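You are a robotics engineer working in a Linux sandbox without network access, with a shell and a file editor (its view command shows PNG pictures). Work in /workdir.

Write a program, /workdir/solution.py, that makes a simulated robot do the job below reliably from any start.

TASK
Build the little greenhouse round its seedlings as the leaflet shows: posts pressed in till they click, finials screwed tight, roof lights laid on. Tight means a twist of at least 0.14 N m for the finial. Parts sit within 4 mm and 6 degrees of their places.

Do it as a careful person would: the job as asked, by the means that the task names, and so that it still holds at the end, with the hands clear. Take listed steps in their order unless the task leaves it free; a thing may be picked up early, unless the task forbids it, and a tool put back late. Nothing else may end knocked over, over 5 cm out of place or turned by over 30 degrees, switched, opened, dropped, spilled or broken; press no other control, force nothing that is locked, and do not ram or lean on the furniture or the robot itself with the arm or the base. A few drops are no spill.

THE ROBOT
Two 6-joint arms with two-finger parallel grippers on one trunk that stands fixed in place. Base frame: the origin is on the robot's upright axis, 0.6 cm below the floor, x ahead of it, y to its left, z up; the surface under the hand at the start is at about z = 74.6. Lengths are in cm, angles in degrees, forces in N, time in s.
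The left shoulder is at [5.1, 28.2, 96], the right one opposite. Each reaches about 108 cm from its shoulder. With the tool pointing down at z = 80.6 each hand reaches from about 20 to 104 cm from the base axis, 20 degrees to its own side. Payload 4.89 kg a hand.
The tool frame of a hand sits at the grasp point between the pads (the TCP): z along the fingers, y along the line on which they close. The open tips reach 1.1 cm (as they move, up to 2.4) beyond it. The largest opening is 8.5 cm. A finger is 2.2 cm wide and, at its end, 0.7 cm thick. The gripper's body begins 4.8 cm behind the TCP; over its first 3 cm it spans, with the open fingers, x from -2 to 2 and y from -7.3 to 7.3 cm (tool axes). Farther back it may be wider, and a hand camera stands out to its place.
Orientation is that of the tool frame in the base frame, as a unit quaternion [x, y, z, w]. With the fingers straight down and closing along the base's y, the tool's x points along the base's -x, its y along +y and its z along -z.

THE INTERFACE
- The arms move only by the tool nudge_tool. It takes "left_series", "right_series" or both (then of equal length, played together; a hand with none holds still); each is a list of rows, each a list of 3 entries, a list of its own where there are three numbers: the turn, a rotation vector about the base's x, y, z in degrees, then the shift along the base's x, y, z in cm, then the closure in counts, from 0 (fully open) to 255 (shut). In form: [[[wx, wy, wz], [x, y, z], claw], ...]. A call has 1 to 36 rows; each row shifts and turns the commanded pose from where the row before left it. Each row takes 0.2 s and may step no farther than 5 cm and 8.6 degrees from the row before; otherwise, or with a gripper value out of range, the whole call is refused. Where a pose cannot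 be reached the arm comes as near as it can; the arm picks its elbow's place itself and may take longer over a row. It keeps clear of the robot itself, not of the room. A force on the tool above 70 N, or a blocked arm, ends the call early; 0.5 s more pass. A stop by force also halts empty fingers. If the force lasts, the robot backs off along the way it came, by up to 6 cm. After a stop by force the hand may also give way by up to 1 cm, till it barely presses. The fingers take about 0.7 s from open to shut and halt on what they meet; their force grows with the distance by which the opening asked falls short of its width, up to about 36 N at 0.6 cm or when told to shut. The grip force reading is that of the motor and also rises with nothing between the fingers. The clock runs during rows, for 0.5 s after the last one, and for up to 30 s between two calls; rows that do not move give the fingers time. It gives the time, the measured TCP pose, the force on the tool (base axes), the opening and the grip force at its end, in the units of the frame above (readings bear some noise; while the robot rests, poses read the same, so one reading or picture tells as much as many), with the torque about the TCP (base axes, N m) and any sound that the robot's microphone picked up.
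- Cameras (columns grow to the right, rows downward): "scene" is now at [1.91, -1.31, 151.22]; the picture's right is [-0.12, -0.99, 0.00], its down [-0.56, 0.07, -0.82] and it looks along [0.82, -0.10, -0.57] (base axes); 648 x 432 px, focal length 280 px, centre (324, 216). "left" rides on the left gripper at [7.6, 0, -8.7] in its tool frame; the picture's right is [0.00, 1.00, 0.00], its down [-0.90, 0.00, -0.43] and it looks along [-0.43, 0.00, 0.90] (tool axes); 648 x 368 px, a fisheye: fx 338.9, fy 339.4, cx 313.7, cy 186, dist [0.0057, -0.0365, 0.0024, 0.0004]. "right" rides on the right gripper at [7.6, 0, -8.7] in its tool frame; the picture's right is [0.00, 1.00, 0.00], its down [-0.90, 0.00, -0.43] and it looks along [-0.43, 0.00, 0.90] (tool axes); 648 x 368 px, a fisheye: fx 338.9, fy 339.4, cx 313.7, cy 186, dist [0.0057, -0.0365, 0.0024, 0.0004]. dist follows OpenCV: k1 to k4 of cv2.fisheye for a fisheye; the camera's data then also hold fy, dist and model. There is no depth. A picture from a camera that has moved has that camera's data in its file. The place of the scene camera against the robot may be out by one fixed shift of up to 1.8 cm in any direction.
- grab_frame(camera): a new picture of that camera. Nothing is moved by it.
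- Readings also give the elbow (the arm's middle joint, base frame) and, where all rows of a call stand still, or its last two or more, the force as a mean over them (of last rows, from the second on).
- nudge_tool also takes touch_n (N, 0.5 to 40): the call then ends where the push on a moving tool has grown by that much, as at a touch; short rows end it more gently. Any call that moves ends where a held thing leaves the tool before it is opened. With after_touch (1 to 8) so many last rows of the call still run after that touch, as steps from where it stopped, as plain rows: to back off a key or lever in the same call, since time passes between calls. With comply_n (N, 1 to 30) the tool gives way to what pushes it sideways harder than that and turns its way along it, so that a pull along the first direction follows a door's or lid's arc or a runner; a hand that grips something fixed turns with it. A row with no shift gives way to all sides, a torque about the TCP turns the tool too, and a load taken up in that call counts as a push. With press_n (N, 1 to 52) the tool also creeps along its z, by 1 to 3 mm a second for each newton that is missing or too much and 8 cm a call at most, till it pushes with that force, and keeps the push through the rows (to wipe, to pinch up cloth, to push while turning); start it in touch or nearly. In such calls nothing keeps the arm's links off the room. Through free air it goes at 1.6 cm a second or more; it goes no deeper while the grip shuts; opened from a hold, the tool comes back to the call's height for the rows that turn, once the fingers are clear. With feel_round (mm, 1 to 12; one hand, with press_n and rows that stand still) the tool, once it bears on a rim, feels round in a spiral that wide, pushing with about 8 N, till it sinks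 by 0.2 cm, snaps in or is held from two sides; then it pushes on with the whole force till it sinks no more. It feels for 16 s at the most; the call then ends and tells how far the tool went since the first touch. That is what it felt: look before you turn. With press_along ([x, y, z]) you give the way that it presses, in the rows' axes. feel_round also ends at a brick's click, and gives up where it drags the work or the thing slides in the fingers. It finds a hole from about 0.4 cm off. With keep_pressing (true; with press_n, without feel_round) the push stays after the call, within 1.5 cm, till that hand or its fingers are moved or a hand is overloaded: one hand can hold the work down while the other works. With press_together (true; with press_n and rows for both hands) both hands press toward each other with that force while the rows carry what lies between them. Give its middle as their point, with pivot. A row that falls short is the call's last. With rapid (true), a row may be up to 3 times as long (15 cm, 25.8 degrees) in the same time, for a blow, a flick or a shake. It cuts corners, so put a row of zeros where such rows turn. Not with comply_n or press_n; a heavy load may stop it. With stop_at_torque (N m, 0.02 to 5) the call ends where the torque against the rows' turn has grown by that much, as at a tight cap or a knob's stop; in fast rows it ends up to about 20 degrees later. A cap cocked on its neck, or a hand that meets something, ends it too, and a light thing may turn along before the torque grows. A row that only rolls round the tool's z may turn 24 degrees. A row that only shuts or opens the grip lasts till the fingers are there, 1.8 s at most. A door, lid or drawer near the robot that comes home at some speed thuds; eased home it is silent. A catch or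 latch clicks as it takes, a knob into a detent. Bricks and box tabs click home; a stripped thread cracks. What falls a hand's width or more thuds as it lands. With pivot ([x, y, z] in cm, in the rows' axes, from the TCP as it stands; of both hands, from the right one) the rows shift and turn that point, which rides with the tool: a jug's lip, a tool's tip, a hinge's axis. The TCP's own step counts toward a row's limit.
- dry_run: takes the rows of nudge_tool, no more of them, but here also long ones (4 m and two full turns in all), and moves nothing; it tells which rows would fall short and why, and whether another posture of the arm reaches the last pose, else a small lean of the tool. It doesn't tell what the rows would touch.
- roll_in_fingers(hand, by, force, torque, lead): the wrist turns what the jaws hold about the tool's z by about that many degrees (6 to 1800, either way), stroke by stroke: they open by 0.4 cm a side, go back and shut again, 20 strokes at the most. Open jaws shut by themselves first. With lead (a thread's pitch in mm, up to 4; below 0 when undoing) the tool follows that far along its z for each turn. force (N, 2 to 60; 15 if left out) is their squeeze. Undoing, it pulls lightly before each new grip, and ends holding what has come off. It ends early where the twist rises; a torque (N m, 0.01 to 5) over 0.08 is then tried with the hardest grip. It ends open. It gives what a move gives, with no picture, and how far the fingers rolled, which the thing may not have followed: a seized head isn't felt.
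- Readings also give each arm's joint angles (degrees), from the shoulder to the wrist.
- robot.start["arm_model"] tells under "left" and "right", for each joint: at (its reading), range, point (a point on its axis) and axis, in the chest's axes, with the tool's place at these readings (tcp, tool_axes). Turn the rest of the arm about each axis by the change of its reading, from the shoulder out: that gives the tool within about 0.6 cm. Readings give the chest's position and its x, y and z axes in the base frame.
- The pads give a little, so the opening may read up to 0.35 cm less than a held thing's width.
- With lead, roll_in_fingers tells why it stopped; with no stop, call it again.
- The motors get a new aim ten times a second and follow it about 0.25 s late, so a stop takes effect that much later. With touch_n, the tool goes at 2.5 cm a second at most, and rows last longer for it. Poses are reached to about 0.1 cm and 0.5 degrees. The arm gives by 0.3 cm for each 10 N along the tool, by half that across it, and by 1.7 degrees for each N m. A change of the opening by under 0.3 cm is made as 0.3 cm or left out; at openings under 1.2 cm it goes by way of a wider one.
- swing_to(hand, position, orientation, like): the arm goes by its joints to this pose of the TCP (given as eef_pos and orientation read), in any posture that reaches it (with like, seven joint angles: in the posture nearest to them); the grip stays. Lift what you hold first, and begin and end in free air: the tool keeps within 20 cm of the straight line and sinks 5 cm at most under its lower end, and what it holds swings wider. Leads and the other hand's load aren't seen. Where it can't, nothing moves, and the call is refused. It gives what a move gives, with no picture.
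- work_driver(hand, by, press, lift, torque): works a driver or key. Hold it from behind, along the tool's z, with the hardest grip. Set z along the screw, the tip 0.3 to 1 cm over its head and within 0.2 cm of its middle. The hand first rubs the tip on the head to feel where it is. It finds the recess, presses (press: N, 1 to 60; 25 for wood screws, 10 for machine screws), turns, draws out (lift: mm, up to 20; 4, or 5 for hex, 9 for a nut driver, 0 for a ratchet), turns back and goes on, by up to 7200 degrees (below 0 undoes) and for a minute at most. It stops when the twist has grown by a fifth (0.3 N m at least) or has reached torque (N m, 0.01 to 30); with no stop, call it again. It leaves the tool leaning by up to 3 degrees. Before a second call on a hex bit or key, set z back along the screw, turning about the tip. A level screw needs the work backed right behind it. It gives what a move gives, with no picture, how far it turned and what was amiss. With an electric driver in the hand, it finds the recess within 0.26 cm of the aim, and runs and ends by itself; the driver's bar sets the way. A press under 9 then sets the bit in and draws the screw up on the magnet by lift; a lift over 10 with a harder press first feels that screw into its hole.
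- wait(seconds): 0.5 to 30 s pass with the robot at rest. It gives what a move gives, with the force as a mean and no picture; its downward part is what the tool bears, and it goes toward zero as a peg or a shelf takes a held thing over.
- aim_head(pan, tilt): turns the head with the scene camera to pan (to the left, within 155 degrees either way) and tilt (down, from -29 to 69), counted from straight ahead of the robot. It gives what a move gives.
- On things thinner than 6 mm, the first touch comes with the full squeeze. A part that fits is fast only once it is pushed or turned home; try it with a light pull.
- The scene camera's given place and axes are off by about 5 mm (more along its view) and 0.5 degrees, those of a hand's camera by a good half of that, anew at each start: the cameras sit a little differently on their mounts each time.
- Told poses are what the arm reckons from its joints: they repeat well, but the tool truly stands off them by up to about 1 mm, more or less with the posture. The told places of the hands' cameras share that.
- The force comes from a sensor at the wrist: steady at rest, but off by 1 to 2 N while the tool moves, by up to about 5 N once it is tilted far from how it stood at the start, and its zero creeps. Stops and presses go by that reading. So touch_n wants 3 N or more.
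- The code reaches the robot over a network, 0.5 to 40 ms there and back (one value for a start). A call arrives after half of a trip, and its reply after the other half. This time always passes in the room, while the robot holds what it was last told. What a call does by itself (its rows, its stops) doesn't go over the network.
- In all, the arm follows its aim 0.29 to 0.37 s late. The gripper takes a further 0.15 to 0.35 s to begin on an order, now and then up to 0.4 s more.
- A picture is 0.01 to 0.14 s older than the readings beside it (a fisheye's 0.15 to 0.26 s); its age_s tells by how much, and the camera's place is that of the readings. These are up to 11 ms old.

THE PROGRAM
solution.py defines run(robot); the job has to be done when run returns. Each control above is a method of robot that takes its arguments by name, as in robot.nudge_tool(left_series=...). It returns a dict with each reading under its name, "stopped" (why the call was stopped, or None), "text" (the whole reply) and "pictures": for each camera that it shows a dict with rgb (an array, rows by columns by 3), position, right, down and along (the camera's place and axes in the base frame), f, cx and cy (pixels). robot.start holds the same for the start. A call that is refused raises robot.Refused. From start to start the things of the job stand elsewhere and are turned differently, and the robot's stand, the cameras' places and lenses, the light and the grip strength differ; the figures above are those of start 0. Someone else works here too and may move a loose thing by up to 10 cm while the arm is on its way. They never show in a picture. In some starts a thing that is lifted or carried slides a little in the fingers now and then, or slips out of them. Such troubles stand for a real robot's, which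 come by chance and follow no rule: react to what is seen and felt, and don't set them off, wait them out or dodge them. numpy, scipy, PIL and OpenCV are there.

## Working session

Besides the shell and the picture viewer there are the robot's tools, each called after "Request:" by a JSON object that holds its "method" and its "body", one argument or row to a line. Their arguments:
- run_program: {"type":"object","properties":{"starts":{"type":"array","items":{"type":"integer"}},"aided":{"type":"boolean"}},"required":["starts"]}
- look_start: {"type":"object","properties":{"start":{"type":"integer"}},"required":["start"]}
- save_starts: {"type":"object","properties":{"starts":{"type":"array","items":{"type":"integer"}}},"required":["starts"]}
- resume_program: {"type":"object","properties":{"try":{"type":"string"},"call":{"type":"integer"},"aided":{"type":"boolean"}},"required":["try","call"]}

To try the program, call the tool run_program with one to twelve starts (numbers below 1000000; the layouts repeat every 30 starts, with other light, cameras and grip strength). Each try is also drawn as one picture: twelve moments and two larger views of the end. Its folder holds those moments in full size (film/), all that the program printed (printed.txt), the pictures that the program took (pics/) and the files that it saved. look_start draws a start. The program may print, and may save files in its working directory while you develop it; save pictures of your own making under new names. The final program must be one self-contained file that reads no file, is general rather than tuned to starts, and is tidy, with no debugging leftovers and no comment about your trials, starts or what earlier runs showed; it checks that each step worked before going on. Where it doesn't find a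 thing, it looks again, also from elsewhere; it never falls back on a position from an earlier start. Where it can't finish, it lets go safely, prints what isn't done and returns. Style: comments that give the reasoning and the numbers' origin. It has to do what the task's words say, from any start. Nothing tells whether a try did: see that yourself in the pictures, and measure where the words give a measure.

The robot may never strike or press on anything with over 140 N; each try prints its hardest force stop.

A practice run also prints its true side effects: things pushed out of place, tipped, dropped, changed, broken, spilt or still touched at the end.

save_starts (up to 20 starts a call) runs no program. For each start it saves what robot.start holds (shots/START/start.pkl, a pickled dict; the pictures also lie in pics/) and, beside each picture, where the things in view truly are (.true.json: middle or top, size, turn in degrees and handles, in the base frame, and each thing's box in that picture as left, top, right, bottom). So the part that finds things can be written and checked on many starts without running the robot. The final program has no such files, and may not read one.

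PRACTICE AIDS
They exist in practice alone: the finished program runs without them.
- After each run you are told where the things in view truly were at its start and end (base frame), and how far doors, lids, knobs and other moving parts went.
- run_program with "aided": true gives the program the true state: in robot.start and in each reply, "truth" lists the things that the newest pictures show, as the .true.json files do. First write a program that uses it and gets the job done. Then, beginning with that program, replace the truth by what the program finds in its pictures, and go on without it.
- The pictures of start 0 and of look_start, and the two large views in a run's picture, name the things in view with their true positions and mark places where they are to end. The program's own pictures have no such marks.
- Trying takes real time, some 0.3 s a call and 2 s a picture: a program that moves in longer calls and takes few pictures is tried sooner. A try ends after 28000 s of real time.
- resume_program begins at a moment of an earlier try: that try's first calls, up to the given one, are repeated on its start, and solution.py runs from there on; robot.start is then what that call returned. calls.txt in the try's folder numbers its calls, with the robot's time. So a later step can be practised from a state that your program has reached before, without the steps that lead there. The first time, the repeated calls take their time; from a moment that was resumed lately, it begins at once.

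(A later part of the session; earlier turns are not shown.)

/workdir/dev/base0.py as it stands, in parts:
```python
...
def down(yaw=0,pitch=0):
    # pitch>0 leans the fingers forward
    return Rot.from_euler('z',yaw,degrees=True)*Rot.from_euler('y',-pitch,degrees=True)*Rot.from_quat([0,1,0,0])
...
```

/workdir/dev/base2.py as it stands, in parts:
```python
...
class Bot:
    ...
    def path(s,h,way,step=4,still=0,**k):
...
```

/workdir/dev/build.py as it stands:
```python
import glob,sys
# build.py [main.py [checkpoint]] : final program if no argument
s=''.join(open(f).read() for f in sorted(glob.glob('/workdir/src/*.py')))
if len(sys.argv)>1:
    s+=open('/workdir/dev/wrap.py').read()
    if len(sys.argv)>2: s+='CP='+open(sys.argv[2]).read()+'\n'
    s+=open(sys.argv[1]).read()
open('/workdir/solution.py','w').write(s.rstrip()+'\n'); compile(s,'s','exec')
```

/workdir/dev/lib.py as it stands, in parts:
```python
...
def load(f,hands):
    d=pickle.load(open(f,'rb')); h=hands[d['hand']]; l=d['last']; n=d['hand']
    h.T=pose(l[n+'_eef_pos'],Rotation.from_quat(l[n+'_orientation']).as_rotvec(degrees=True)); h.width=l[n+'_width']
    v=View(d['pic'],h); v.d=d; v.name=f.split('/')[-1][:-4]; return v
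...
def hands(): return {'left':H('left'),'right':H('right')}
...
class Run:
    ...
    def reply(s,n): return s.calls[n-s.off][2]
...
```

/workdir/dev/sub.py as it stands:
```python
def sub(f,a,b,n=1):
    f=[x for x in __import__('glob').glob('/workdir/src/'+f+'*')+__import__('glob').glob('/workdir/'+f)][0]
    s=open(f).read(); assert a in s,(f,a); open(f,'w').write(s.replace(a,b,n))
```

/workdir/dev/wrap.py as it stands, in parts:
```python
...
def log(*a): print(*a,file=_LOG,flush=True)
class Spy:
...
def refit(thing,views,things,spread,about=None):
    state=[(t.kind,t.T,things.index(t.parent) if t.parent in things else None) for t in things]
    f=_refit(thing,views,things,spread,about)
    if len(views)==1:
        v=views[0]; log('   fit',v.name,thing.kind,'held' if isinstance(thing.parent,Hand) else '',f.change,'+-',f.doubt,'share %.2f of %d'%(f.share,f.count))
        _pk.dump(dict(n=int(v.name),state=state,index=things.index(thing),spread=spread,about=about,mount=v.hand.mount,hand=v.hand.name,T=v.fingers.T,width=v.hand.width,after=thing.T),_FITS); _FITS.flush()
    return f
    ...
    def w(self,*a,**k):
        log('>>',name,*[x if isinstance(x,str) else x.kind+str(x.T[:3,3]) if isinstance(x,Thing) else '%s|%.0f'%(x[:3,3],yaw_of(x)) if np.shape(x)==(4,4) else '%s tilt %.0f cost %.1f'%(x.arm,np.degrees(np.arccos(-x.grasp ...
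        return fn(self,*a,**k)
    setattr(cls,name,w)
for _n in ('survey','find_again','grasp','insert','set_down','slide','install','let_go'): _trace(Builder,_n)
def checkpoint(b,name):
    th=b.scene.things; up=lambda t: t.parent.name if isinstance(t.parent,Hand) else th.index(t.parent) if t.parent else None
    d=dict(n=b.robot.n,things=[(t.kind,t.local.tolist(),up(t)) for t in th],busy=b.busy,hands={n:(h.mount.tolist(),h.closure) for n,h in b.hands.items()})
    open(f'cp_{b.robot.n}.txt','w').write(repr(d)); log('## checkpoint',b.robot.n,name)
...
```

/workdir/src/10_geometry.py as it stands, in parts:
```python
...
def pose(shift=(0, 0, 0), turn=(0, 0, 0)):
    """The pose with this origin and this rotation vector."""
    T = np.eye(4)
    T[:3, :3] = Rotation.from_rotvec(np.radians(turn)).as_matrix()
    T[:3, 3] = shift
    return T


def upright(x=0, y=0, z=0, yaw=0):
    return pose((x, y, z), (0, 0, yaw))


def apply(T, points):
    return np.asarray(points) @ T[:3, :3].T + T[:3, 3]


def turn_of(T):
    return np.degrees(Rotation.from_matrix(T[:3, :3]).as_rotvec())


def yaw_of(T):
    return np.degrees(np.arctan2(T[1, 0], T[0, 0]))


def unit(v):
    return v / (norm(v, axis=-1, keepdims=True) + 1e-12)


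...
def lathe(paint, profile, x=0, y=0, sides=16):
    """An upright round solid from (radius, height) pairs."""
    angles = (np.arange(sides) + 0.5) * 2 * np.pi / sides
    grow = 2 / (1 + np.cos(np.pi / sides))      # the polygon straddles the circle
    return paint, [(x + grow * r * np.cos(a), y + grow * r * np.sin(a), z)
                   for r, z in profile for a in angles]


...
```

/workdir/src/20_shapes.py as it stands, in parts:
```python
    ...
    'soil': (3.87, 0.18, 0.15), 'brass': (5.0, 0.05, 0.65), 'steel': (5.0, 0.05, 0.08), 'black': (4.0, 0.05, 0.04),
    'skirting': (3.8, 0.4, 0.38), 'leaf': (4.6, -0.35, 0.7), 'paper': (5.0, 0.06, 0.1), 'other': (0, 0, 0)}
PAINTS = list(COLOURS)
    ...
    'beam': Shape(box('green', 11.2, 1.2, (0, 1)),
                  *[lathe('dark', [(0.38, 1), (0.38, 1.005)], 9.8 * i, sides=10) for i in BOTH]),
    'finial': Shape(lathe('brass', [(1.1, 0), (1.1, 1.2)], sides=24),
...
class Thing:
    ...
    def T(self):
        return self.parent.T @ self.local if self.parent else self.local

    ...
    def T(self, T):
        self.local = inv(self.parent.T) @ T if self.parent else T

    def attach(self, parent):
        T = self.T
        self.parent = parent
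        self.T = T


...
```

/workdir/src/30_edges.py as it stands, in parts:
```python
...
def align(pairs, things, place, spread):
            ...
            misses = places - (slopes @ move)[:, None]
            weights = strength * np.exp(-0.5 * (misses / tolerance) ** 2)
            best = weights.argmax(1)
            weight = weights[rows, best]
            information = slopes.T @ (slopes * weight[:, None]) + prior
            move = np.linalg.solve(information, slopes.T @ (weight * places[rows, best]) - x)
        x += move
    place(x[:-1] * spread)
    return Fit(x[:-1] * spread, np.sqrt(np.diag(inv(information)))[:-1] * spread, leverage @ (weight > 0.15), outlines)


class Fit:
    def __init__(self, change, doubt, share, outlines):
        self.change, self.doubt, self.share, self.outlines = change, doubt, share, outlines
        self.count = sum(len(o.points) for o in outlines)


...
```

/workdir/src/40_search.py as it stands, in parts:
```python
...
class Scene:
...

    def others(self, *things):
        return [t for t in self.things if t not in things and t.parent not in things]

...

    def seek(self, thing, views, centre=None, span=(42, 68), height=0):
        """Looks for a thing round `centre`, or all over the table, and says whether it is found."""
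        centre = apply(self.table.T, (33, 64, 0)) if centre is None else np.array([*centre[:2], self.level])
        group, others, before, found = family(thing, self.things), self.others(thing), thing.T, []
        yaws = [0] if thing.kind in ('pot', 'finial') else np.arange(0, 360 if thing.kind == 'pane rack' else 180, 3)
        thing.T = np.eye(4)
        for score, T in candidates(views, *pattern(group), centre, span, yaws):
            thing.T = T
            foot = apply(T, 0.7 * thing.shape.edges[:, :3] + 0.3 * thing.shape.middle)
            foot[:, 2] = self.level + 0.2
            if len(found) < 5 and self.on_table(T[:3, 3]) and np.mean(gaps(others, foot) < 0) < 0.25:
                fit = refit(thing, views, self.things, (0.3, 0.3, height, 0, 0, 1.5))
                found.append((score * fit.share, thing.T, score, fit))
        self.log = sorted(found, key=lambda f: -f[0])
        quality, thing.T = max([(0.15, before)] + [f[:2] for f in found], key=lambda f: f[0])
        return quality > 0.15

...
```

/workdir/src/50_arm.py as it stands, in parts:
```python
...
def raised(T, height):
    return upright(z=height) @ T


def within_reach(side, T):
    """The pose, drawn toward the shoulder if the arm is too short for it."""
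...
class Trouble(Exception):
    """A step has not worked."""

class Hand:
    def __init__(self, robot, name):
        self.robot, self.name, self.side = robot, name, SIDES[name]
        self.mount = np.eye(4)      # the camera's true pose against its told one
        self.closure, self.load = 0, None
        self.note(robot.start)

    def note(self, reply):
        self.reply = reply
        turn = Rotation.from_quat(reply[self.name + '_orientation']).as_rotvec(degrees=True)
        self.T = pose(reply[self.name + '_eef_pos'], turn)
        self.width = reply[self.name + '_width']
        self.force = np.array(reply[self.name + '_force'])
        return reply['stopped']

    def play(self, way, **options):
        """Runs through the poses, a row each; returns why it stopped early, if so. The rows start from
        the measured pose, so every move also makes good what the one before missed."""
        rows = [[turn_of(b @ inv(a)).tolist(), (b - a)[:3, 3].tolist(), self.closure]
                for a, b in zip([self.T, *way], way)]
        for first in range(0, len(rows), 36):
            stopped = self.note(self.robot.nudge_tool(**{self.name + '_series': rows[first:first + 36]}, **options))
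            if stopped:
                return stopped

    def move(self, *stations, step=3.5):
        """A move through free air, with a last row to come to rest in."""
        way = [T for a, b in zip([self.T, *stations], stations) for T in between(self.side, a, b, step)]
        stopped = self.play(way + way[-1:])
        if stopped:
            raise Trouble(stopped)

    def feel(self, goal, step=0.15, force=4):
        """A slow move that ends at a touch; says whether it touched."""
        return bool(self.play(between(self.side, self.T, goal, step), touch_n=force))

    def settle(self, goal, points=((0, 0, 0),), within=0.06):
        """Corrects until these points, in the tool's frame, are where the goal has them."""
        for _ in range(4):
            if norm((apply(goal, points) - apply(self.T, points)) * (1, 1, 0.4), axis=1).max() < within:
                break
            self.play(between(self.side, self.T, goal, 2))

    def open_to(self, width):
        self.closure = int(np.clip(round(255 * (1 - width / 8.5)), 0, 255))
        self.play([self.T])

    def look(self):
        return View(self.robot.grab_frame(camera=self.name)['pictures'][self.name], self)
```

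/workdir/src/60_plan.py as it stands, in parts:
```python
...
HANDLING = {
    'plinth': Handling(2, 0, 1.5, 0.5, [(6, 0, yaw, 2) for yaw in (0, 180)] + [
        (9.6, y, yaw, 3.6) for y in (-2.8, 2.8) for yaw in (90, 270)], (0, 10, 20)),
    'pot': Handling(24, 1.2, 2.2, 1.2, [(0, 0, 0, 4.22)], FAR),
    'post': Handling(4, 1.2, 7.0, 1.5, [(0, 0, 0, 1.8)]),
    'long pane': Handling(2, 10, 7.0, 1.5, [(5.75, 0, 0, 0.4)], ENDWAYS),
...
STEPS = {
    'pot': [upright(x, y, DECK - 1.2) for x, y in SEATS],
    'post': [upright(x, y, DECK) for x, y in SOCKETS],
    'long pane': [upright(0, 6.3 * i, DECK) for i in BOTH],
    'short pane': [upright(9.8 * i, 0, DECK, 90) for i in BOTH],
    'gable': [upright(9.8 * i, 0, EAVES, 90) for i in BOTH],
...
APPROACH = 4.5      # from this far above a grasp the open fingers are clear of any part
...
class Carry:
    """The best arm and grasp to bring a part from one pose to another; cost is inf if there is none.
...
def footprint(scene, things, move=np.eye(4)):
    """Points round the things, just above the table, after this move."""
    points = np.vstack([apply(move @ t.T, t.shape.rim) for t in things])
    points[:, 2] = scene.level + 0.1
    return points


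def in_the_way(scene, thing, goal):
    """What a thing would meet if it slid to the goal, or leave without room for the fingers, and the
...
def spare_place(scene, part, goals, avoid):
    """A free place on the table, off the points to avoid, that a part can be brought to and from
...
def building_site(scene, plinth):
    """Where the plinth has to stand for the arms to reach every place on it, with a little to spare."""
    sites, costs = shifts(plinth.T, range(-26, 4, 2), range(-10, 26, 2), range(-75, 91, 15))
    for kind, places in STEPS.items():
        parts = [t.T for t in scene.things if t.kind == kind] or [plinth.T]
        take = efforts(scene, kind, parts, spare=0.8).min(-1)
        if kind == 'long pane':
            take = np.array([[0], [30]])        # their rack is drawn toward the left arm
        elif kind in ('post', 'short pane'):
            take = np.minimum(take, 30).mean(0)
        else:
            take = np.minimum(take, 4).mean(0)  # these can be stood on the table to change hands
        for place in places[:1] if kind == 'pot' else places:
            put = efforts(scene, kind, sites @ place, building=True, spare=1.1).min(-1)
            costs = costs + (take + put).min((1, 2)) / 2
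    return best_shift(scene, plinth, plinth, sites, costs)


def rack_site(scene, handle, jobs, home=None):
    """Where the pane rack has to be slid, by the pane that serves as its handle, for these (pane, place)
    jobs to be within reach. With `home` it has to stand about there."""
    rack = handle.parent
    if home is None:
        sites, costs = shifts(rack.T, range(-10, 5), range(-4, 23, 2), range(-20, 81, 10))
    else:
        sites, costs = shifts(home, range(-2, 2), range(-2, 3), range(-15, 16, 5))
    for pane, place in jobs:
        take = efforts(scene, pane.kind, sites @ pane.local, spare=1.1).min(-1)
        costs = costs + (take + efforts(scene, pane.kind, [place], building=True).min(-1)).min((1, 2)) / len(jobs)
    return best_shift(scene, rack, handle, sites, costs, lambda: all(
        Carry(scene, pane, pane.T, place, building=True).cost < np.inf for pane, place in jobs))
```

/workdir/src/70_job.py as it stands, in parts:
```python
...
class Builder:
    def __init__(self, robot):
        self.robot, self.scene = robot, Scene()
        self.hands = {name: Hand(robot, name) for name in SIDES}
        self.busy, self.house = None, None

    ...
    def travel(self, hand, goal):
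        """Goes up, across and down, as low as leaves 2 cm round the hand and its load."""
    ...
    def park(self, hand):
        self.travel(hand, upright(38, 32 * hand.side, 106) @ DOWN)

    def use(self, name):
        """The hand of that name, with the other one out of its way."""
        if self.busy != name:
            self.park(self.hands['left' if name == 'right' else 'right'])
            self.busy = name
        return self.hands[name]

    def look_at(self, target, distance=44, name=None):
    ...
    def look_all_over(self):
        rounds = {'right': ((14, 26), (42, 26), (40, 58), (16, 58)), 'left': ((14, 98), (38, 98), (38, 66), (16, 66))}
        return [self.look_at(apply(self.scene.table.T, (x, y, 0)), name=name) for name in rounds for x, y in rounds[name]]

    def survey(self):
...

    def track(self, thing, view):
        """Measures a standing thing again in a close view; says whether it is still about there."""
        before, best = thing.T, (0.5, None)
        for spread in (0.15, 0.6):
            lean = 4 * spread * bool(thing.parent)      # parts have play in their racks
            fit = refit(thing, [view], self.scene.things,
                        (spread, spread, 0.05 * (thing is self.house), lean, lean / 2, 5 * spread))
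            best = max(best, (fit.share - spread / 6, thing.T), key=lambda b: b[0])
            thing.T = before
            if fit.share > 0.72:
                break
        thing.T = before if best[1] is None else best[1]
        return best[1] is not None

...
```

```bash
cd /workdir && python - <<'EOF'
import sys; sys.path.insert(0,'dev')
from sub import sub
sub('60',"""            take = np.array([[0], [30]])        # their rack is drawn toward the left arm
""","""            if not np.isfinite(take).any((1, 2)).all():
                # Their rack will be turned toward the left arm, and sweeps a circle as it goes.
                rack = inv(sites) @ scene.all('pane rack')[0].T[:, 3]
                costs = costs + 8 * (norm(np.maximum(abs(rack[:, :2]) - (11.8, 8.3), 0), axis=1) < 12.8)
            take = np.array([[0], [200]])
""")
sub('60',"np.minimum(take, 30)","np.minimum(take, 200)")
sub('60',"[t.T for t in scene.things if t.kind == kind] or [plinth.T]","[t.T for t in scene.all(kind)]")
sub('60',"range(-10, 5), range(-4, 23, 2), range(-20, 81, 10)","range(-8, 5), range(-1, 3), range(-20, 81, 10)")
sub('20',"lathe('dark', [(0.38, 1), (0.38, 1.005)]","lathe('hole', [(0.38, 1), (0.38, 1.005)]")
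sub('20',"    'skirting': (3.8","    'hole': (3.3, -0.05, 0.1), 'skirting': (3.8")
sub('40',"""    def others(self, *things):""","""    def all(self, kind):
        return [t for t in self.things if t.kind == kind]

    def others(self, *things):""")
sub('40',"""    def seek(self, thing, views""","""    def follow(self, thing, views, spread, about=None):
        \"\"\"Measures a thing again, first as if it had hardly moved; says whether it is still about there.\"\"\"
        before, best = thing.T, (0.45, None)
        for scale, penalty in ((1, 0), (4, 0.08)):
            fit = refit(thing, views, self.things, scale * np.array(spread), about)
            best = max(best, (fit.share - penalty, thing.T), key=lambda b: b[0])
            thing.T = before
            if fit.share > 0.75:
                break
        thing.T = before if best[1] is None else best[1]
        return best[1] is not None

    def seek(self, thing, views""")
sub('40',"""                found.append((score * fit.share, thing.T, score, fit))
        self.log = sorted(found, key=lambda f: -f[0])
        quality, thing.T = max([(0.15, before)] + [f[:2] for f in found], key=lambda f: f[0])
""","""                found.append((score * fit.share, thing.T))
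        quality, thing.T = max([(0.15, before)] + found, key=lambda f: f[0])
""")
sub('30',"""    return Fit(x[:-1] * spread, np.sqrt(np.diag(inv(information)))[:-1] * spread, leverage @ (weight > 0.15), outlines)
""","""    found = weight > 0.15
    fit = Fit(x[:-1] * spread, np.sqrt(np.diag(inv(information)))[:-1] * spread, leverage @ found, outlines)
    fit.weakest = np.min((found @ slopes ** 2 + 5) / ((slopes ** 2).sum(0) + 5))
    return fit
""")
sub('30',"""        self.count = sum""","""        self.weakest = 0
        self.count = sum""")
sub('50',"""        self.closure, self.load = 0, None
""","""        self.closure, self.sounds = 0, ''
        self.load = None            # what the fingers hold,
        self.grip = None            # its pose in them when last known,
        self.origin = None          # and the pose and parent that it was lifted from
""")
sub('50',"""        self.reply = reply
""","")
sub('50',"""        self.force = np.array(reply[self.name + '_force'])
        return reply['stopped']
""","""        self.sounds += str(reply.get('heard', ''))
        return reply['stopped']

    @property
    def empty(self):
        return self.width < 0.2     # half the thinnest part
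""")
sub('50',"""            if stopped:
                return stopped
""","""            if self.load and (self.empty or 'left the tool' in str(stopped)):
                raise Trouble(f'the {self.load.kind} has slipped out')
            if stopped:
                return stopped
""")
sub('50',"""    def open_to(self, width):
        self.closure = int(np.clip(round(255 * (1 - width / 8.5)), 0, 255))
        self.play([self.T])
""","""    def ask_for(self, width):
        \"\"\"Sets the opening that the fingers take up during the next move.\"\"\"
        self.closure = int(np.clip(round(255 * (1 - width / 8.5)), 0, 255))

    def open_to(self, width):
        self.ask_for(width)
        self.play([self.T])
""")
s=open('src/70_job.py').read()
a=s.index("    def track(")
s=s[:a]+'''    def track(self, thing, views):
        lean = 0.6 * bool(thing.parent)     # parts have play in their racks
        if not self.scene.follow(thing, views, (0.15, 0.15, 0.03 * (thing is self.house), lean, lean, 0.75)):
            self.lost = thing
            raise Trouble(f'the {thing.kind} is not where it was')

    def find_again(self, thing):
        """Looks from three sides at where a thing was, and measures all that stands there."""
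        scene, centre = self.scene, np.array([*thing.T[:2, 3], self.scene.level])
        views = [self.look_at(centre + offset, name=self.busy) for offset in ((0, 0, 0), (-9, 8, 0), (7, -8, 0))]
        near = [t for t in scene.others(thing) if norm(t.T[:3, 3] - centre) < 18
                and t.kind in HANDLING and not t.parent]
        for t in [thing, *near]:
            lean = 1.2 * bool(t.parent)
            if scene.follow(t, views, (0.15, 0.15, 0.1 * lean, lean, lean, 1)):
                continue
            t = t.parent or t
            if not (scene.seek(t, views, t.T[:3, 3], (14, 14)) or scene.seek(t, self.look_all_over())):
                raise Trouble(f'a {t.kind} is not seen')

    # ---- handling

    def grasp(self, part, carry):
        """Shuts the fingers on a part, and returns the hand."""
        hand, before = self.use(carry.arm), part.T
        grasp = carry.take_turn @ carry.grasp
        hand.ask_for(carry.width + 1.4)
        self.travel(hand, raised(part.T @ grasp, 8))
        # The part may be moved while the hand is on its way, so it looks again just before going in.
        for _ in range(2):
            self.track(part, [hand.look()])
            goal = part.T @ grasp
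            if norm((goal - before @ grasp)[:3, 3]) > 0.8:
                raise Trouble(f'the {part.kind} has moved')
            hand.move(within_reach(hand.side, raised(goal, APPROACH)))
        self.lost = part
        if hand.feel(goal, 0.4) and (hand.T - goal)[2, 3] > 0.4:
            hand.move(raised(hand.T, 4))
            raise Trouble(f'the fingers meet something above the {part.kind}')
        hand.settle(goal, within=0.08)
        hand.open_to(0)
        if abs(hand.width - carry.width) > min(0.35, carry.width / 2):
            self.let_go(hand)
            raise Trouble(f'the fingers have missed the {part.kind}')
        self.lost = None
        return hand

    def pick_up(self, part, carry):
        hand = self.grasp(part, carry)
        part.T = part.T @ carry.take_turn
        hand.origin = part.T, part.parent
        # The pads centre the part between them and square it with their faces.
        off = inv(hand.T) @ part.T @ carry.grasp
        part.parent, hand.load = hand, part
        part.local = hand.grip = pose(off[:3, 3] * (1, 0, 1), turn_of(off) * (0, 1, 0)) @ inv(carry.grasp)
        hand.move(within_reach(hand.side, raised(hand.T, APPROACH)), step=1.5)
        return hand

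    def let_go(self, hand, parent=None):
        if hand.load:
            hand.load.attach(parent)
        hand.load = hand.origin = None
        if hand.closure == 255:
            hand.open_to(hand.width + 1)
        hand.move(within_reach(hand.side, raised(hand.T, APPROACH)), step=1.5)

    def put_down(self, hand, spot, parent=None):
        part = hand.load
        goal = spot @ inv(part.local)
        self.travel(hand, raised(goal, 3))
        hand.settle(within_reach(hand.side, raised(goal, 2.5)), within=0.1)
        hand.feel(raised(goal, 0.5), 0.5) or hand.feel(raised(goal, -0.5))
        self.let_go(hand, parent)
        part.T = spot

    def recover(self):
        """After a step that failed: frees the hand, and finds what has got lost."""
        hand = self.hands[self.busy]
        part, origin = hand.load, hand.origin
        if part:
            hand.note(self.robot.wait(seconds=0.5))     # by now emptied fingers have shut
            if hand.empty or not origin:
                self.lost = part
                self.let_go(hand)
                if origin and norm((part.T - origin[0])[:2, 3]) < 2:
                    part.parent, part.T = origin[1], origin[0]
                elif origin:
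                    part.T = upright(*part.T[:2, 3], self.scene.level, yaw_of(part.T))
            else:
                self.put_down(hand, *origin)
        if self.lost:
            self.find_again(self.lost)
            self.lost = None

    def persist(self, step, *args):
        for tries_left in reversed(range(6)):
            try:
                self.recover()
                return step(*args)
            except Trouble as trouble:
                print(f'{trouble}; {"trying again" if tries_left else "giving up"}')
                if not tries_left:
                    raise GivenUp(trouble) from None

    # ---- making room and bringing things within reach

    def set_aside(self, part, goals, avoid):
        spot = spare_place(self.scene, part, goals, avoid)
        if spot is None:
            self.lost = part
            raise Trouble(f'the {part.kind} cannot be brought within reach')
        carry = Carry(self.scene, part, part.T, spot, busy=self.busy)
        self.put_down(self.pick_up(part, carry), spot @ carry.put_turn)

    def slide(self, thing, handle, site):
        """Slides the plinth or the pane rack over the table, after clearing its way."""
        if site is None:
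            raise Trouble(f'there is no room to move the {thing.kind}')
        if np.allclose(site, thing.T):
            return
        met, swept = in_the_way(self.scene, thing, site)
        for part in met:
            house = site if thing is self.house else self.house.T
            self.persist(self.set_aside, part, house @ np.array(STEPS[part.kind]), swept)
        carry = Carry(self.scene, handle, handle.T, site @ inv(thing.T) @ handle.T, slide=True, busy=self.busy)
        if carry.cost == np.inf:
            raise Trouble(f'there is no room to take hold of the {thing.kind}')
        hand = self.grasp(handle, carry)
        thing.attach(hand)
        hand.load = thing
        blocked = hand.feel(site @ inv(thing.local), 0.5, 15)
        self.let_go(hand)
        self.find_again(thing)
        if blocked:
            raise Trouble(f'the {thing.kind} does not slide')

    def place_plinth(self):
        self.slide(self.house, self.house, building_site(self.scene, self.house))

    def place_rack(self, kind, home=None):
        handle = min(self.stock('short pane'), key=lambda pane: pane.local[1, 3])
        jobs = [(pane, self.house.T @ place) for pane in self.stock(kind) for place in STEPS[kind]]
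        self.slide(handle.parent, handle, rack_site(self.scene, handle, jobs, home))

    # ---- building

    def stock(self, kind):
        return [t for t in self.scene.all(kind) if t.parent is not self.house]

    def measure(self, hand):
        """One picture shows both the house and the held part, so the camera's errors drop out."""
        view, part = hand.look(), hand.load
        part.local = hand.grip
        # A part can only slide along the pads, and pivot between them.
        if not self.scene.follow(part, [view], (0.1, 0.04, 0.06, 0.15, 1, 0.15), hand.T @ upright(z=1.3)):
            raise Trouble(f'the {part.kind} has slid in the fingers')
        self.track(self.house, [view])

    def insert(self, hand, place):
        """Lowers the held part into its place, till it is felt to have gone all the way."""
        part = hand.load
        entry, pane = HANDLING[part.kind].entry, 'pane' in part.kind
        rest = 0.8 if part.kind == 'finial' else 0.3    # a finial's thread takes it 0.65 cm above home
        way_in = unit(place[:3, 2] + (0, 0, 1))         # a roof light has to pass the beam
        foot = part.shape.corners[part.shape.corners[:, 2] < 0.1]

        def goal(height, lean=np.eye(4)):
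            return within_reach(hand.side, self.house.T @ pose(height * way_in) @ place @ lean @ inv(part.local))

        def height():
            return (part.T - self.house.T @ place)[2, 3]

        self.travel(hand, goal(entry + 3))
        self.measure(hand)
        for attempt in range(3):
            hand.move(goal(entry + 0.6), step=1.5)
            self.measure(hand)
            hand.settle(goal(entry + 0.4), apply(part.local, foot))
            if pane:
                # A pane has 1 mm of play along its length. So the corner that is seen dips into its groove
                # with room to spare, and is pushed lightly home there before the other one comes down.
                hand.move(goal(entry + 0.25, dipped(part, -0.17, 0.8)))
                if hand.feel(goal(entry - 0.4, dipped(part, -0.17, 0.8))) and height() > entry + 0.25:
                    continue
                hand.move(goal(entry - 0.4, dipped(part, 0.1, 0.8)))
                hand.feel(goal(entry - 0.5, dipped(part, 0.1, 0)))
                if hand.feel(goal(entry - 0.8)) and height() > entry - 0.3:
                    continue
                hand.feel(goal(0.5), 0.5, 8)
            elif not hand.feel(goal(entry - 0.6)):
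                hand.feel(goal(-0.5))
            # A firmer push gets past chamfers and friction; failing that, the hand feels round for the way in.
            for _ in range(3):
                before = height()
                log('height', height())
                if before > rest or part.kind == 'finial':
                    hand.feel(goal(-0.8), 0.3, 10)
                if before - height() < 0.15:
                    break
            if height() > rest and not pane:
                hand.play([hand.T] * 2, press_n=8, feel_round=3, press_along=[0, 0, -1])
                hand.move(raised(hand.T, 0.5))      # takes off the 8 N that the arm has given way to
                hand.feel(raised(hand.T, -entry - 0.8), 0.2, 6)
            log('height', height())
            if height() < rest:
                return
        hand.move(goal(entry + 3), step=1.5)
        raise Trouble(f'the {part.kind} does not go in')

    def press_home(self, hand):
        for force in (22, 32, 40):
            if 'snap' not in hand.sounds:
                hand.feel(raised(hand.T, -3), 0.25, force)
        if 'snap' not in hand.sounds:
            hand.move(raised(hand.T, APPROACH), step=1)
            raise Trouble('the post does not click')

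    def screw_tight(self, hand):
        hand.load.attach(self.house)
        hand.load = None
        for _ in range(5):
            stopped = hand.note(self.robot.roll_in_fingers(hand=hand.name, by=1800, force=20, torque=0.2, lead=1))
            hand.ask_for(hand.width)
            if stopped:
                break

    def inspect(self, hand, part):
        """Looks from the side, where a part that rides up at one end shows it."""
        place = part.local
        view = self.look_at(apply(part.T, part.shape.middle) + (0, 15 * hand.side, 0), 27, hand.name)
        self.scene.follow(self.house, [view], (0.15, 0.15, 0.03, 0, 0, 0.75))
        log('inspect', part.kind)
        self.scene.follow(part, [view], (0.05, 0.05, 0.15, 0.5, 1, 0.3))
        part.local = place

    def install(self, kind, place):
        def best():
            return min(((Carry(self.scene, part, part.T, self.house.T @ place, building=True, busy=self.busy), part)
                        for part in self.stock(kind)), key=lambda pair: pair[0].cost)

        carry, part = best()
        if carry.cost == np.inf and not part.parent:
            self.set_aside(part, [self.house.T @ place], footprint(self.scene, [self.house]))
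            carry, part = best()
        if carry.cost == np.inf:
            raise Trouble(f'the {kind} cannot be brought to its place')
        hand = self.pick_up(part, carry)
        hand.sounds = ''
        self.insert(hand, place @ carry.put_turn)
        if kind == 'post':
            self.press_home(hand)
        if kind == 'finial':
            self.screw_tight(hand)
        self.let_go(hand, self.house)
        part.local = place
        self.inspect(hand, part)

    def build(self):
        self.survey()
        self.persist(self.place_plinth)
        rack = self.scene.all('pane rack')[0]
        home = rack.T
        for kind, places in STEPS.items():
            if 'pane' in kind:
                self.persist(self.place_rack, kind, home if kind == 'short pane' else None)
            for place in places:
                self.persist(self.install, kind, place)


def dipped(pane, shift, rise):
    """A pane shifted along its length, with its hind corner raised."""
    half = pane.shape.corners[:, 0].max()
    return pose((half + shift, 0, 0), (0, np.degrees(rise / (2 * half)), 0)) @ upright(-half)


def run(robot):
    builder = Builder(robot)
    try:
        builder.build()
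        print('The greenhouse is built.')
    except (Trouble, GivenUp) as trouble:
        print(f'Not finished: {trouble}.')
    builder.park(builder.hands[builder.busy])
'''
open('src/70_job.py','w').write(s)
sub('70',"self.busy, self.house = None, None","self.busy, self.house, self.lost = None, None, None")
sub('50','''class Hand:''','''class GivenUp(Exception):
    """A step has failed too often."""


class Hand:''')
sub('dev/wrap.py',"('survey','find_again','grasp','insert','set_down','slide','install','let_go')","('survey','find_again','grasp','insert','set_aside','put_down','slide','install','let_go')")
sub('dev/wrap.py',"""'share %.2f of %d'%(f.share,f.count))""","""'share %.2f/%.2f of %d'%(f.share,f.weakest,f.count))""")
sub('dev/wrap.py',"""    if len(views)==1:
        v=views[0];""","""    if len(views)<=3:
        v=views[0];""")
sub('dev/wrap.py',"dict(n=int(v.name),","dict(n=int(v.name),ns=[int(w.name) for w in views],share=f.share,weakest=f.weakest,change=f.change,")
EOF
cat > dev/e4.py <<'EOF'
_run=run; _print=print
def print(*a,**k):
    if 'file' not in k: log('!!',*a)
    else: _print(*a,**k)
_pers=Builder.persist
def _p(self,step,*a):
    checkpoint(self,step.__name__); return _pers(self,step,*a)
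Builder.persist=_p
def run(robot):
    _run(Spy(robot))
EOF
python dev/build.py dev/e4.py
```

```text
(no output)
```

Request:
{"method": "run_program", "body": {
  "starts": [2,10,13,16],
  "aided": true
}}

```text
start 2: the program ran to its end; ended at 1246 s after 564 calls; force stops 0; side effects: none; picture: runs/014_start2/film.png
truly, at the start (base frame, cm): greenhouse plinth middle [86.6, -6.2, 74.3], turned -1.0 degrees; potted seedling middle [63.8, -34.6, 76.2], turned -28.0 degrees; potted seedling middle [85.9, -22.4, 76.2], turned -89.0 degrees; potted seedling middle [72.0, -54.7, 76.2], turned 27.0 degrees; potted seedling middle [73.7, -33.2, 76.2], turned 96.0 degrees; potted seedling middle [66.4, -47.0, 76.2], turned 172.0 degrees; long pane middle [99.4, 16.8, 78.6], turned -105.0 degrees; short pane middle [90.8, 19.2, 78.6], turned -105.0 degrees; long pane middle [95.1, 18.0, 78.6], turned -105.0 degrees; short pane middle [86.4, 20.4, 78.6], turned -105.0 degrees; gable middle [68.1, 16.5, 76.4], turned -1.0 degrees; roof light middle [81.5, -37.7, 74.5], turned -94.0 degrees; gable middle [72.6, 21.1, 76.4], turned -6.0 degrees; roof light middle [99.9, -45.7, 74.5], turned -48.0 degrees; ridge beam middle [63.0, -6.5, 73.6], turned 90.0 degrees; corner post middle [79.3, 31.4, 79.7], turned -97.0 degrees
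truly, at the end (base frame, cm): greenhouse plinth middle [72.3, -4.1, 74.3], turned -1.0 degrees; potted seedling middle [78.3, -7.0, 77.4], turned -30.0 degrees; potted seedling middle [66.4, -1.2, 77.4], turned -150.0 degrees; potted seedling middle [78.4, -1.3, 77.4], turned 116.0 degrees; potted seedling middle [66.3, -6.8, 77.4], turned 111.0 degrees; potted seedling middle [72.4, -4.1, 77.4], turned -158.0 degrees; long pane middle [72.4, 2.2, 80.4], turned -1.0 degrees; short pane middle [82.1, -4.2, 80.4], turned 89.0 degrees; long pane middle [72.2, -10.4, 80.4], turned -1.0 degrees; short pane middle [62.5, -3.9, 80.4], turned 89.0 degrees; gable middle [82.1, -4.3, 88.8], turned -1.0 degrees; roof light middle [72.5, 0.8, 89.0], turned -1.0 degrees; gable middle [62.5, -4.0, 88.8], turned -1.0 degrees; roof light middle [72.2, -9.1, 89.0], turned 179.0 degrees; ridge beam middle [72.3, -4.0, 90.8], turned -1.0 degrees; corner post middle [62.4, -10.3, 80.3], turned 179.0 degrees

start 10: the program ran to its end; ended at 1204 s after 549 calls; force stops 0; side effects: none; picture: runs/014_start10/film.png
truly, at the start (base frame, cm): greenhouse plinth middle [80.3, -13.9, 74.8], turned -98.0 degrees; potted seedling middle [63.8, -34.6, 76.7], turned -177.0 degrees; potted seedling middle [95.1, -13.0, 76.7], turned -81.0 degrees; potted seedling middle [73.0, -60.9, 76.7], turned 58.0 degrees; potted seedling middle [72.3, -39.9, 76.7], turned 107.0 degrees; potted seedling middle [67.6, -51.3, 76.7], turned 117.0 degrees; long pane middle [99.0, 6.9, 79.1], turned -98.0 degrees; short pane middle [90.1, 8.2, 79.1], turned -98.0 degrees; long pane middle [94.5, 7.6, 79.1], turned -98.0 degrees; short pane middle [85.6, 8.8, 79.1], turned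 -98.0 degrees; gable middle [64.4, 6.3, 76.8], turned 22.0 degrees; roof light middle [82.0, -45.0, 75.0], turned -93.0 degrees; gable middle [72.8, 12.2, 76.8], turned -2.0 degrees; roof light middle [94.4, -47.9, 75.0], turned -98.0 degrees; ridge beam middle [62.8, -18.5, 74.1], turned -100.0 degrees; corner post middle [78.6, 23.4, 80.2], turned -91.0 degrees
truly, at the end (base frame, cm): greenhouse plinth middle [70.7, -12.0, 74.8], turned -97.0 degrees; potted seedling middle [67.2, -17.6, 77.9], turned -168.0 degrees; potted seedling middle [68.8, -5.7, 77.9], turned 46.0 degrees; potted seedling middle [70.7, -12.1, 77.9], turned 96.0 degrees; potted seedling middle [72.8, -18.4, 77.9], turned 85.0 degrees; potted seedling middle [74.3, -6.5, 77.9], turned 154.0 degrees; long pane middle [64.5, -11.2, 80.9], turned -97.0 degrees; short pane middle [71.9, -2.3, 80.9], turned -7.0 degrees; long pane middle [76.9, -12.8, 80.9], turned -97.0 degrees; short pane middle [69.5, -21.7, 80.9], turned -7.0 degrees; gable middle [69.5, -21.8, 89.3], turned 83.0 degrees; roof light middle [65.8, -11.4, 89.4], turned -97.0 degrees; gable middle [71.8, -2.3, 89.3], turned 82.0 degrees; roof light middle [75.6, -12.6, 89.4], turned -97.0 degrees; ridge beam middle [70.6, -12.0, 91.2], turned -97.0 degrees; corner post middle [65.7, -1.5, 80.8], turned -97.0 degrees

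start 13: the program ran to its end; ended at 477 s after 290 calls; force stops 0; side effects: none; picture: runs/014_start13/film.png
truly, at the start (base frame, cm): greenhouse plinth middle [82.8, -14.2, 75.8], turned -4.0 degrees; potted seedling middle [80.6, -33.3, 77.7], turned 127.0 degrees; potted seedling middle [66.0, -35.6, 77.7], turned -40.0 degrees; potted seedling middle [69.8, -53.1, 77.7], turned -9.0 degrees; potted seedling middle [58.3, -38.0, 77.7], turned 12.0 degrees; potted seedling middle [66.1, -44.8, 77.7], turned 132.0 degrees; long pane middle [98.7, 11.9, 80.1], turned -91.0 degrees; short pane middle [89.7, 12.2, 80.1], turned -91.0 degrees; long pane middle [94.2, 12.0, 80.1], turned -91.0 degrees; short pane middle [85.2, 12.3, 80.1], turned -91.0 degrees; gable middle [73.0, 13.9, 77.9], turned 171.0 degrees; roof light middle [77.8, -48.9, 76.0], turned 83.0 degrees; gable middle [87.1, 28.0, 77.9], turned 94.0 degrees; roof light middle [95.0, -49.7, 76.0], turned 27.0 degrees; ridge beam middle [61.4, -13.5, 75.1], turned -100.0 degrees; corner post middle [78.4, 15.7, 81.2], turned -95.0 degrees
truly, at the end (base frame, cm): greenhouse plinth middle [78.8, -16.1, 75.8], turned -19.0 degrees; potted seedling middle [85.4, -15.3, 78.9], turned 139.0 degrees; potted seedling middle [74.1, -11.4, 78.9], turned -56.0 degrees; potted seedling middle [72.3, -16.8, 78.9], turned 49.0 degrees; potted seedling middle [83.6, -20.7, 78.9], turned -46.0 degrees; potted seedling middle [78.9, -16.1, 78.9], turned 159.0 degrees; long pane middle [76.8, -22.0, 81.9], turned -18.0 degrees; short pane middle [90.9, 10.8, 80.1], turned -53.0 degrees; long pane middle [80.8, -10.0, 81.9], turned -19.0 degrees; short pane middle [87.5, 7.9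, 80.1], turned -52.0 degrees; gable middle [73.0, 13.9, 77.9], turned 171.0 degrees; roof light middle [77.8, -48.9, 76.0], turned 83.0 degrees; gable middle [87.1, 28.0, 77.9], turned 94.0 degrees; roof light middle [95.0, -49.7, 76.0], turned 27.0 degrees; ridge beam middle [61.4, -13.5, 75.1], turned -100.0 degrees; corner post middle [67.5, -18.9, 81.8], turned -108.0 degrees

start 16: the program ran to its end; ended at 1155 s after 589 calls; force stops 0; side effects: gh finial1 on the floor; gh light1 is still touched; picture: runs/014_start16/film.png
truly, at the start (base frame, cm): greenhouse plinth middle [80.6, 12.5, 75.4], turned -82.0 degrees; potted seedling middle [97.6, 4.3, 77.3], turned 14.0 degrees; potted seedling middle [76.0, -10.0, 77.3], turned 147.0 degrees; potted seedling middle [69.7, -23.4, 77.3], turned -24.0 degrees; potted seedling middle [82.3, -39.8, 77.3], turned 68.0 degrees; potted seedling middle [66.8, -13.0, 77.3], turned -50.0 degrees; long pane middle [94.6, 36.2, 79.7], turned -88.0 degrees; short pane middle [85.6, 35.8, 79.7], turned -88.0 degrees; long pane middle [90.1, 36.0, 79.7], turned -88.0 degrees; short pane middle [81.1, 35.6, 79.7], turned -88.0 degrees; gable middle [61.9, 41.3, 77.5], turned 8.0 degrees; roof light middle [87.4, -19.4, 75.6], turned -87.0 degrees; gable middle [66.9, 37.2, 77.5], turned 6.0 degrees; roof light middle [106.0, -16.3, 75.6], turned -167.0 degrees; ridge beam middle [63.3, 9.9, 74.7], turned 86.0 degrees; corner post middle [71.1, 45.0, 80.8], turned -79.0 degrees
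truly, at the end (base frame, cm): greenhouse plinth middle [80.5, 12.5, 75.4], turned -82.0 degrees; potted seedling middle [76.9, 18.1, 78.5], turned 20.0 degrees; potted seedling middle [84.2, 7.0, 78.5], turned 155.0 degrees; potted seedling middle [78.6, 6.2, 78.5], turned -122.0 degrees; potted seedling middle [82.4, 18.8, 78.5], turned 121.0 degrees; potted seedling middle [80.5, 12.5, 78.5], turned -26.0 degrees; long pane middle [74.2, 11.6, 81.5], turned -82.0 degrees; short pane middle [79.1, 22.2, 81.5], turned -172.0 degrees; long pane middle [86.7, 13.5, 81.5], turned 98.0 degrees; short pane middle [81.9, 2.8, 81.5], turned -172.0 degrees; gable middle [82.0, 2.9, 89.9], turned 98.0 degrees; roof light middle [75.6, 11.8, 90.1], turned -82.0 degrees; gable middle [79.1, 22.2, 89.9], turned -82.0 degrees; roof light middle [36.3, -32.1, 103.1], turned -110.0 degrees; ridge beam middle [80.6, 12.5, 91.9], turned 99.0 degrees; corner post middle [85.4, 23.1, 81.4], turned -172.0 degrees
```

```bash
cd /workdir && wc -l src/*.py && ls runs | tail -20
```

```text
   13 src/00_head.py
   98 src/10_geometry.py
  132 src/20_shapes.py
  163 src/30_edges.py
  170 src/40_search.py
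  149 src/50_arm.py
  241 src/60_plan.py
  370 src/70_job.py
 1336 total
007_start13
007_start16
007_start17
007_start2
007_start4
007_start7
007_start8
008_start16
009_start16
010_start16
011_start16
012_start16
013_start1
013_start13
013_start17
013_start4
014_start10
014_start13
014_start16
014_start2
```

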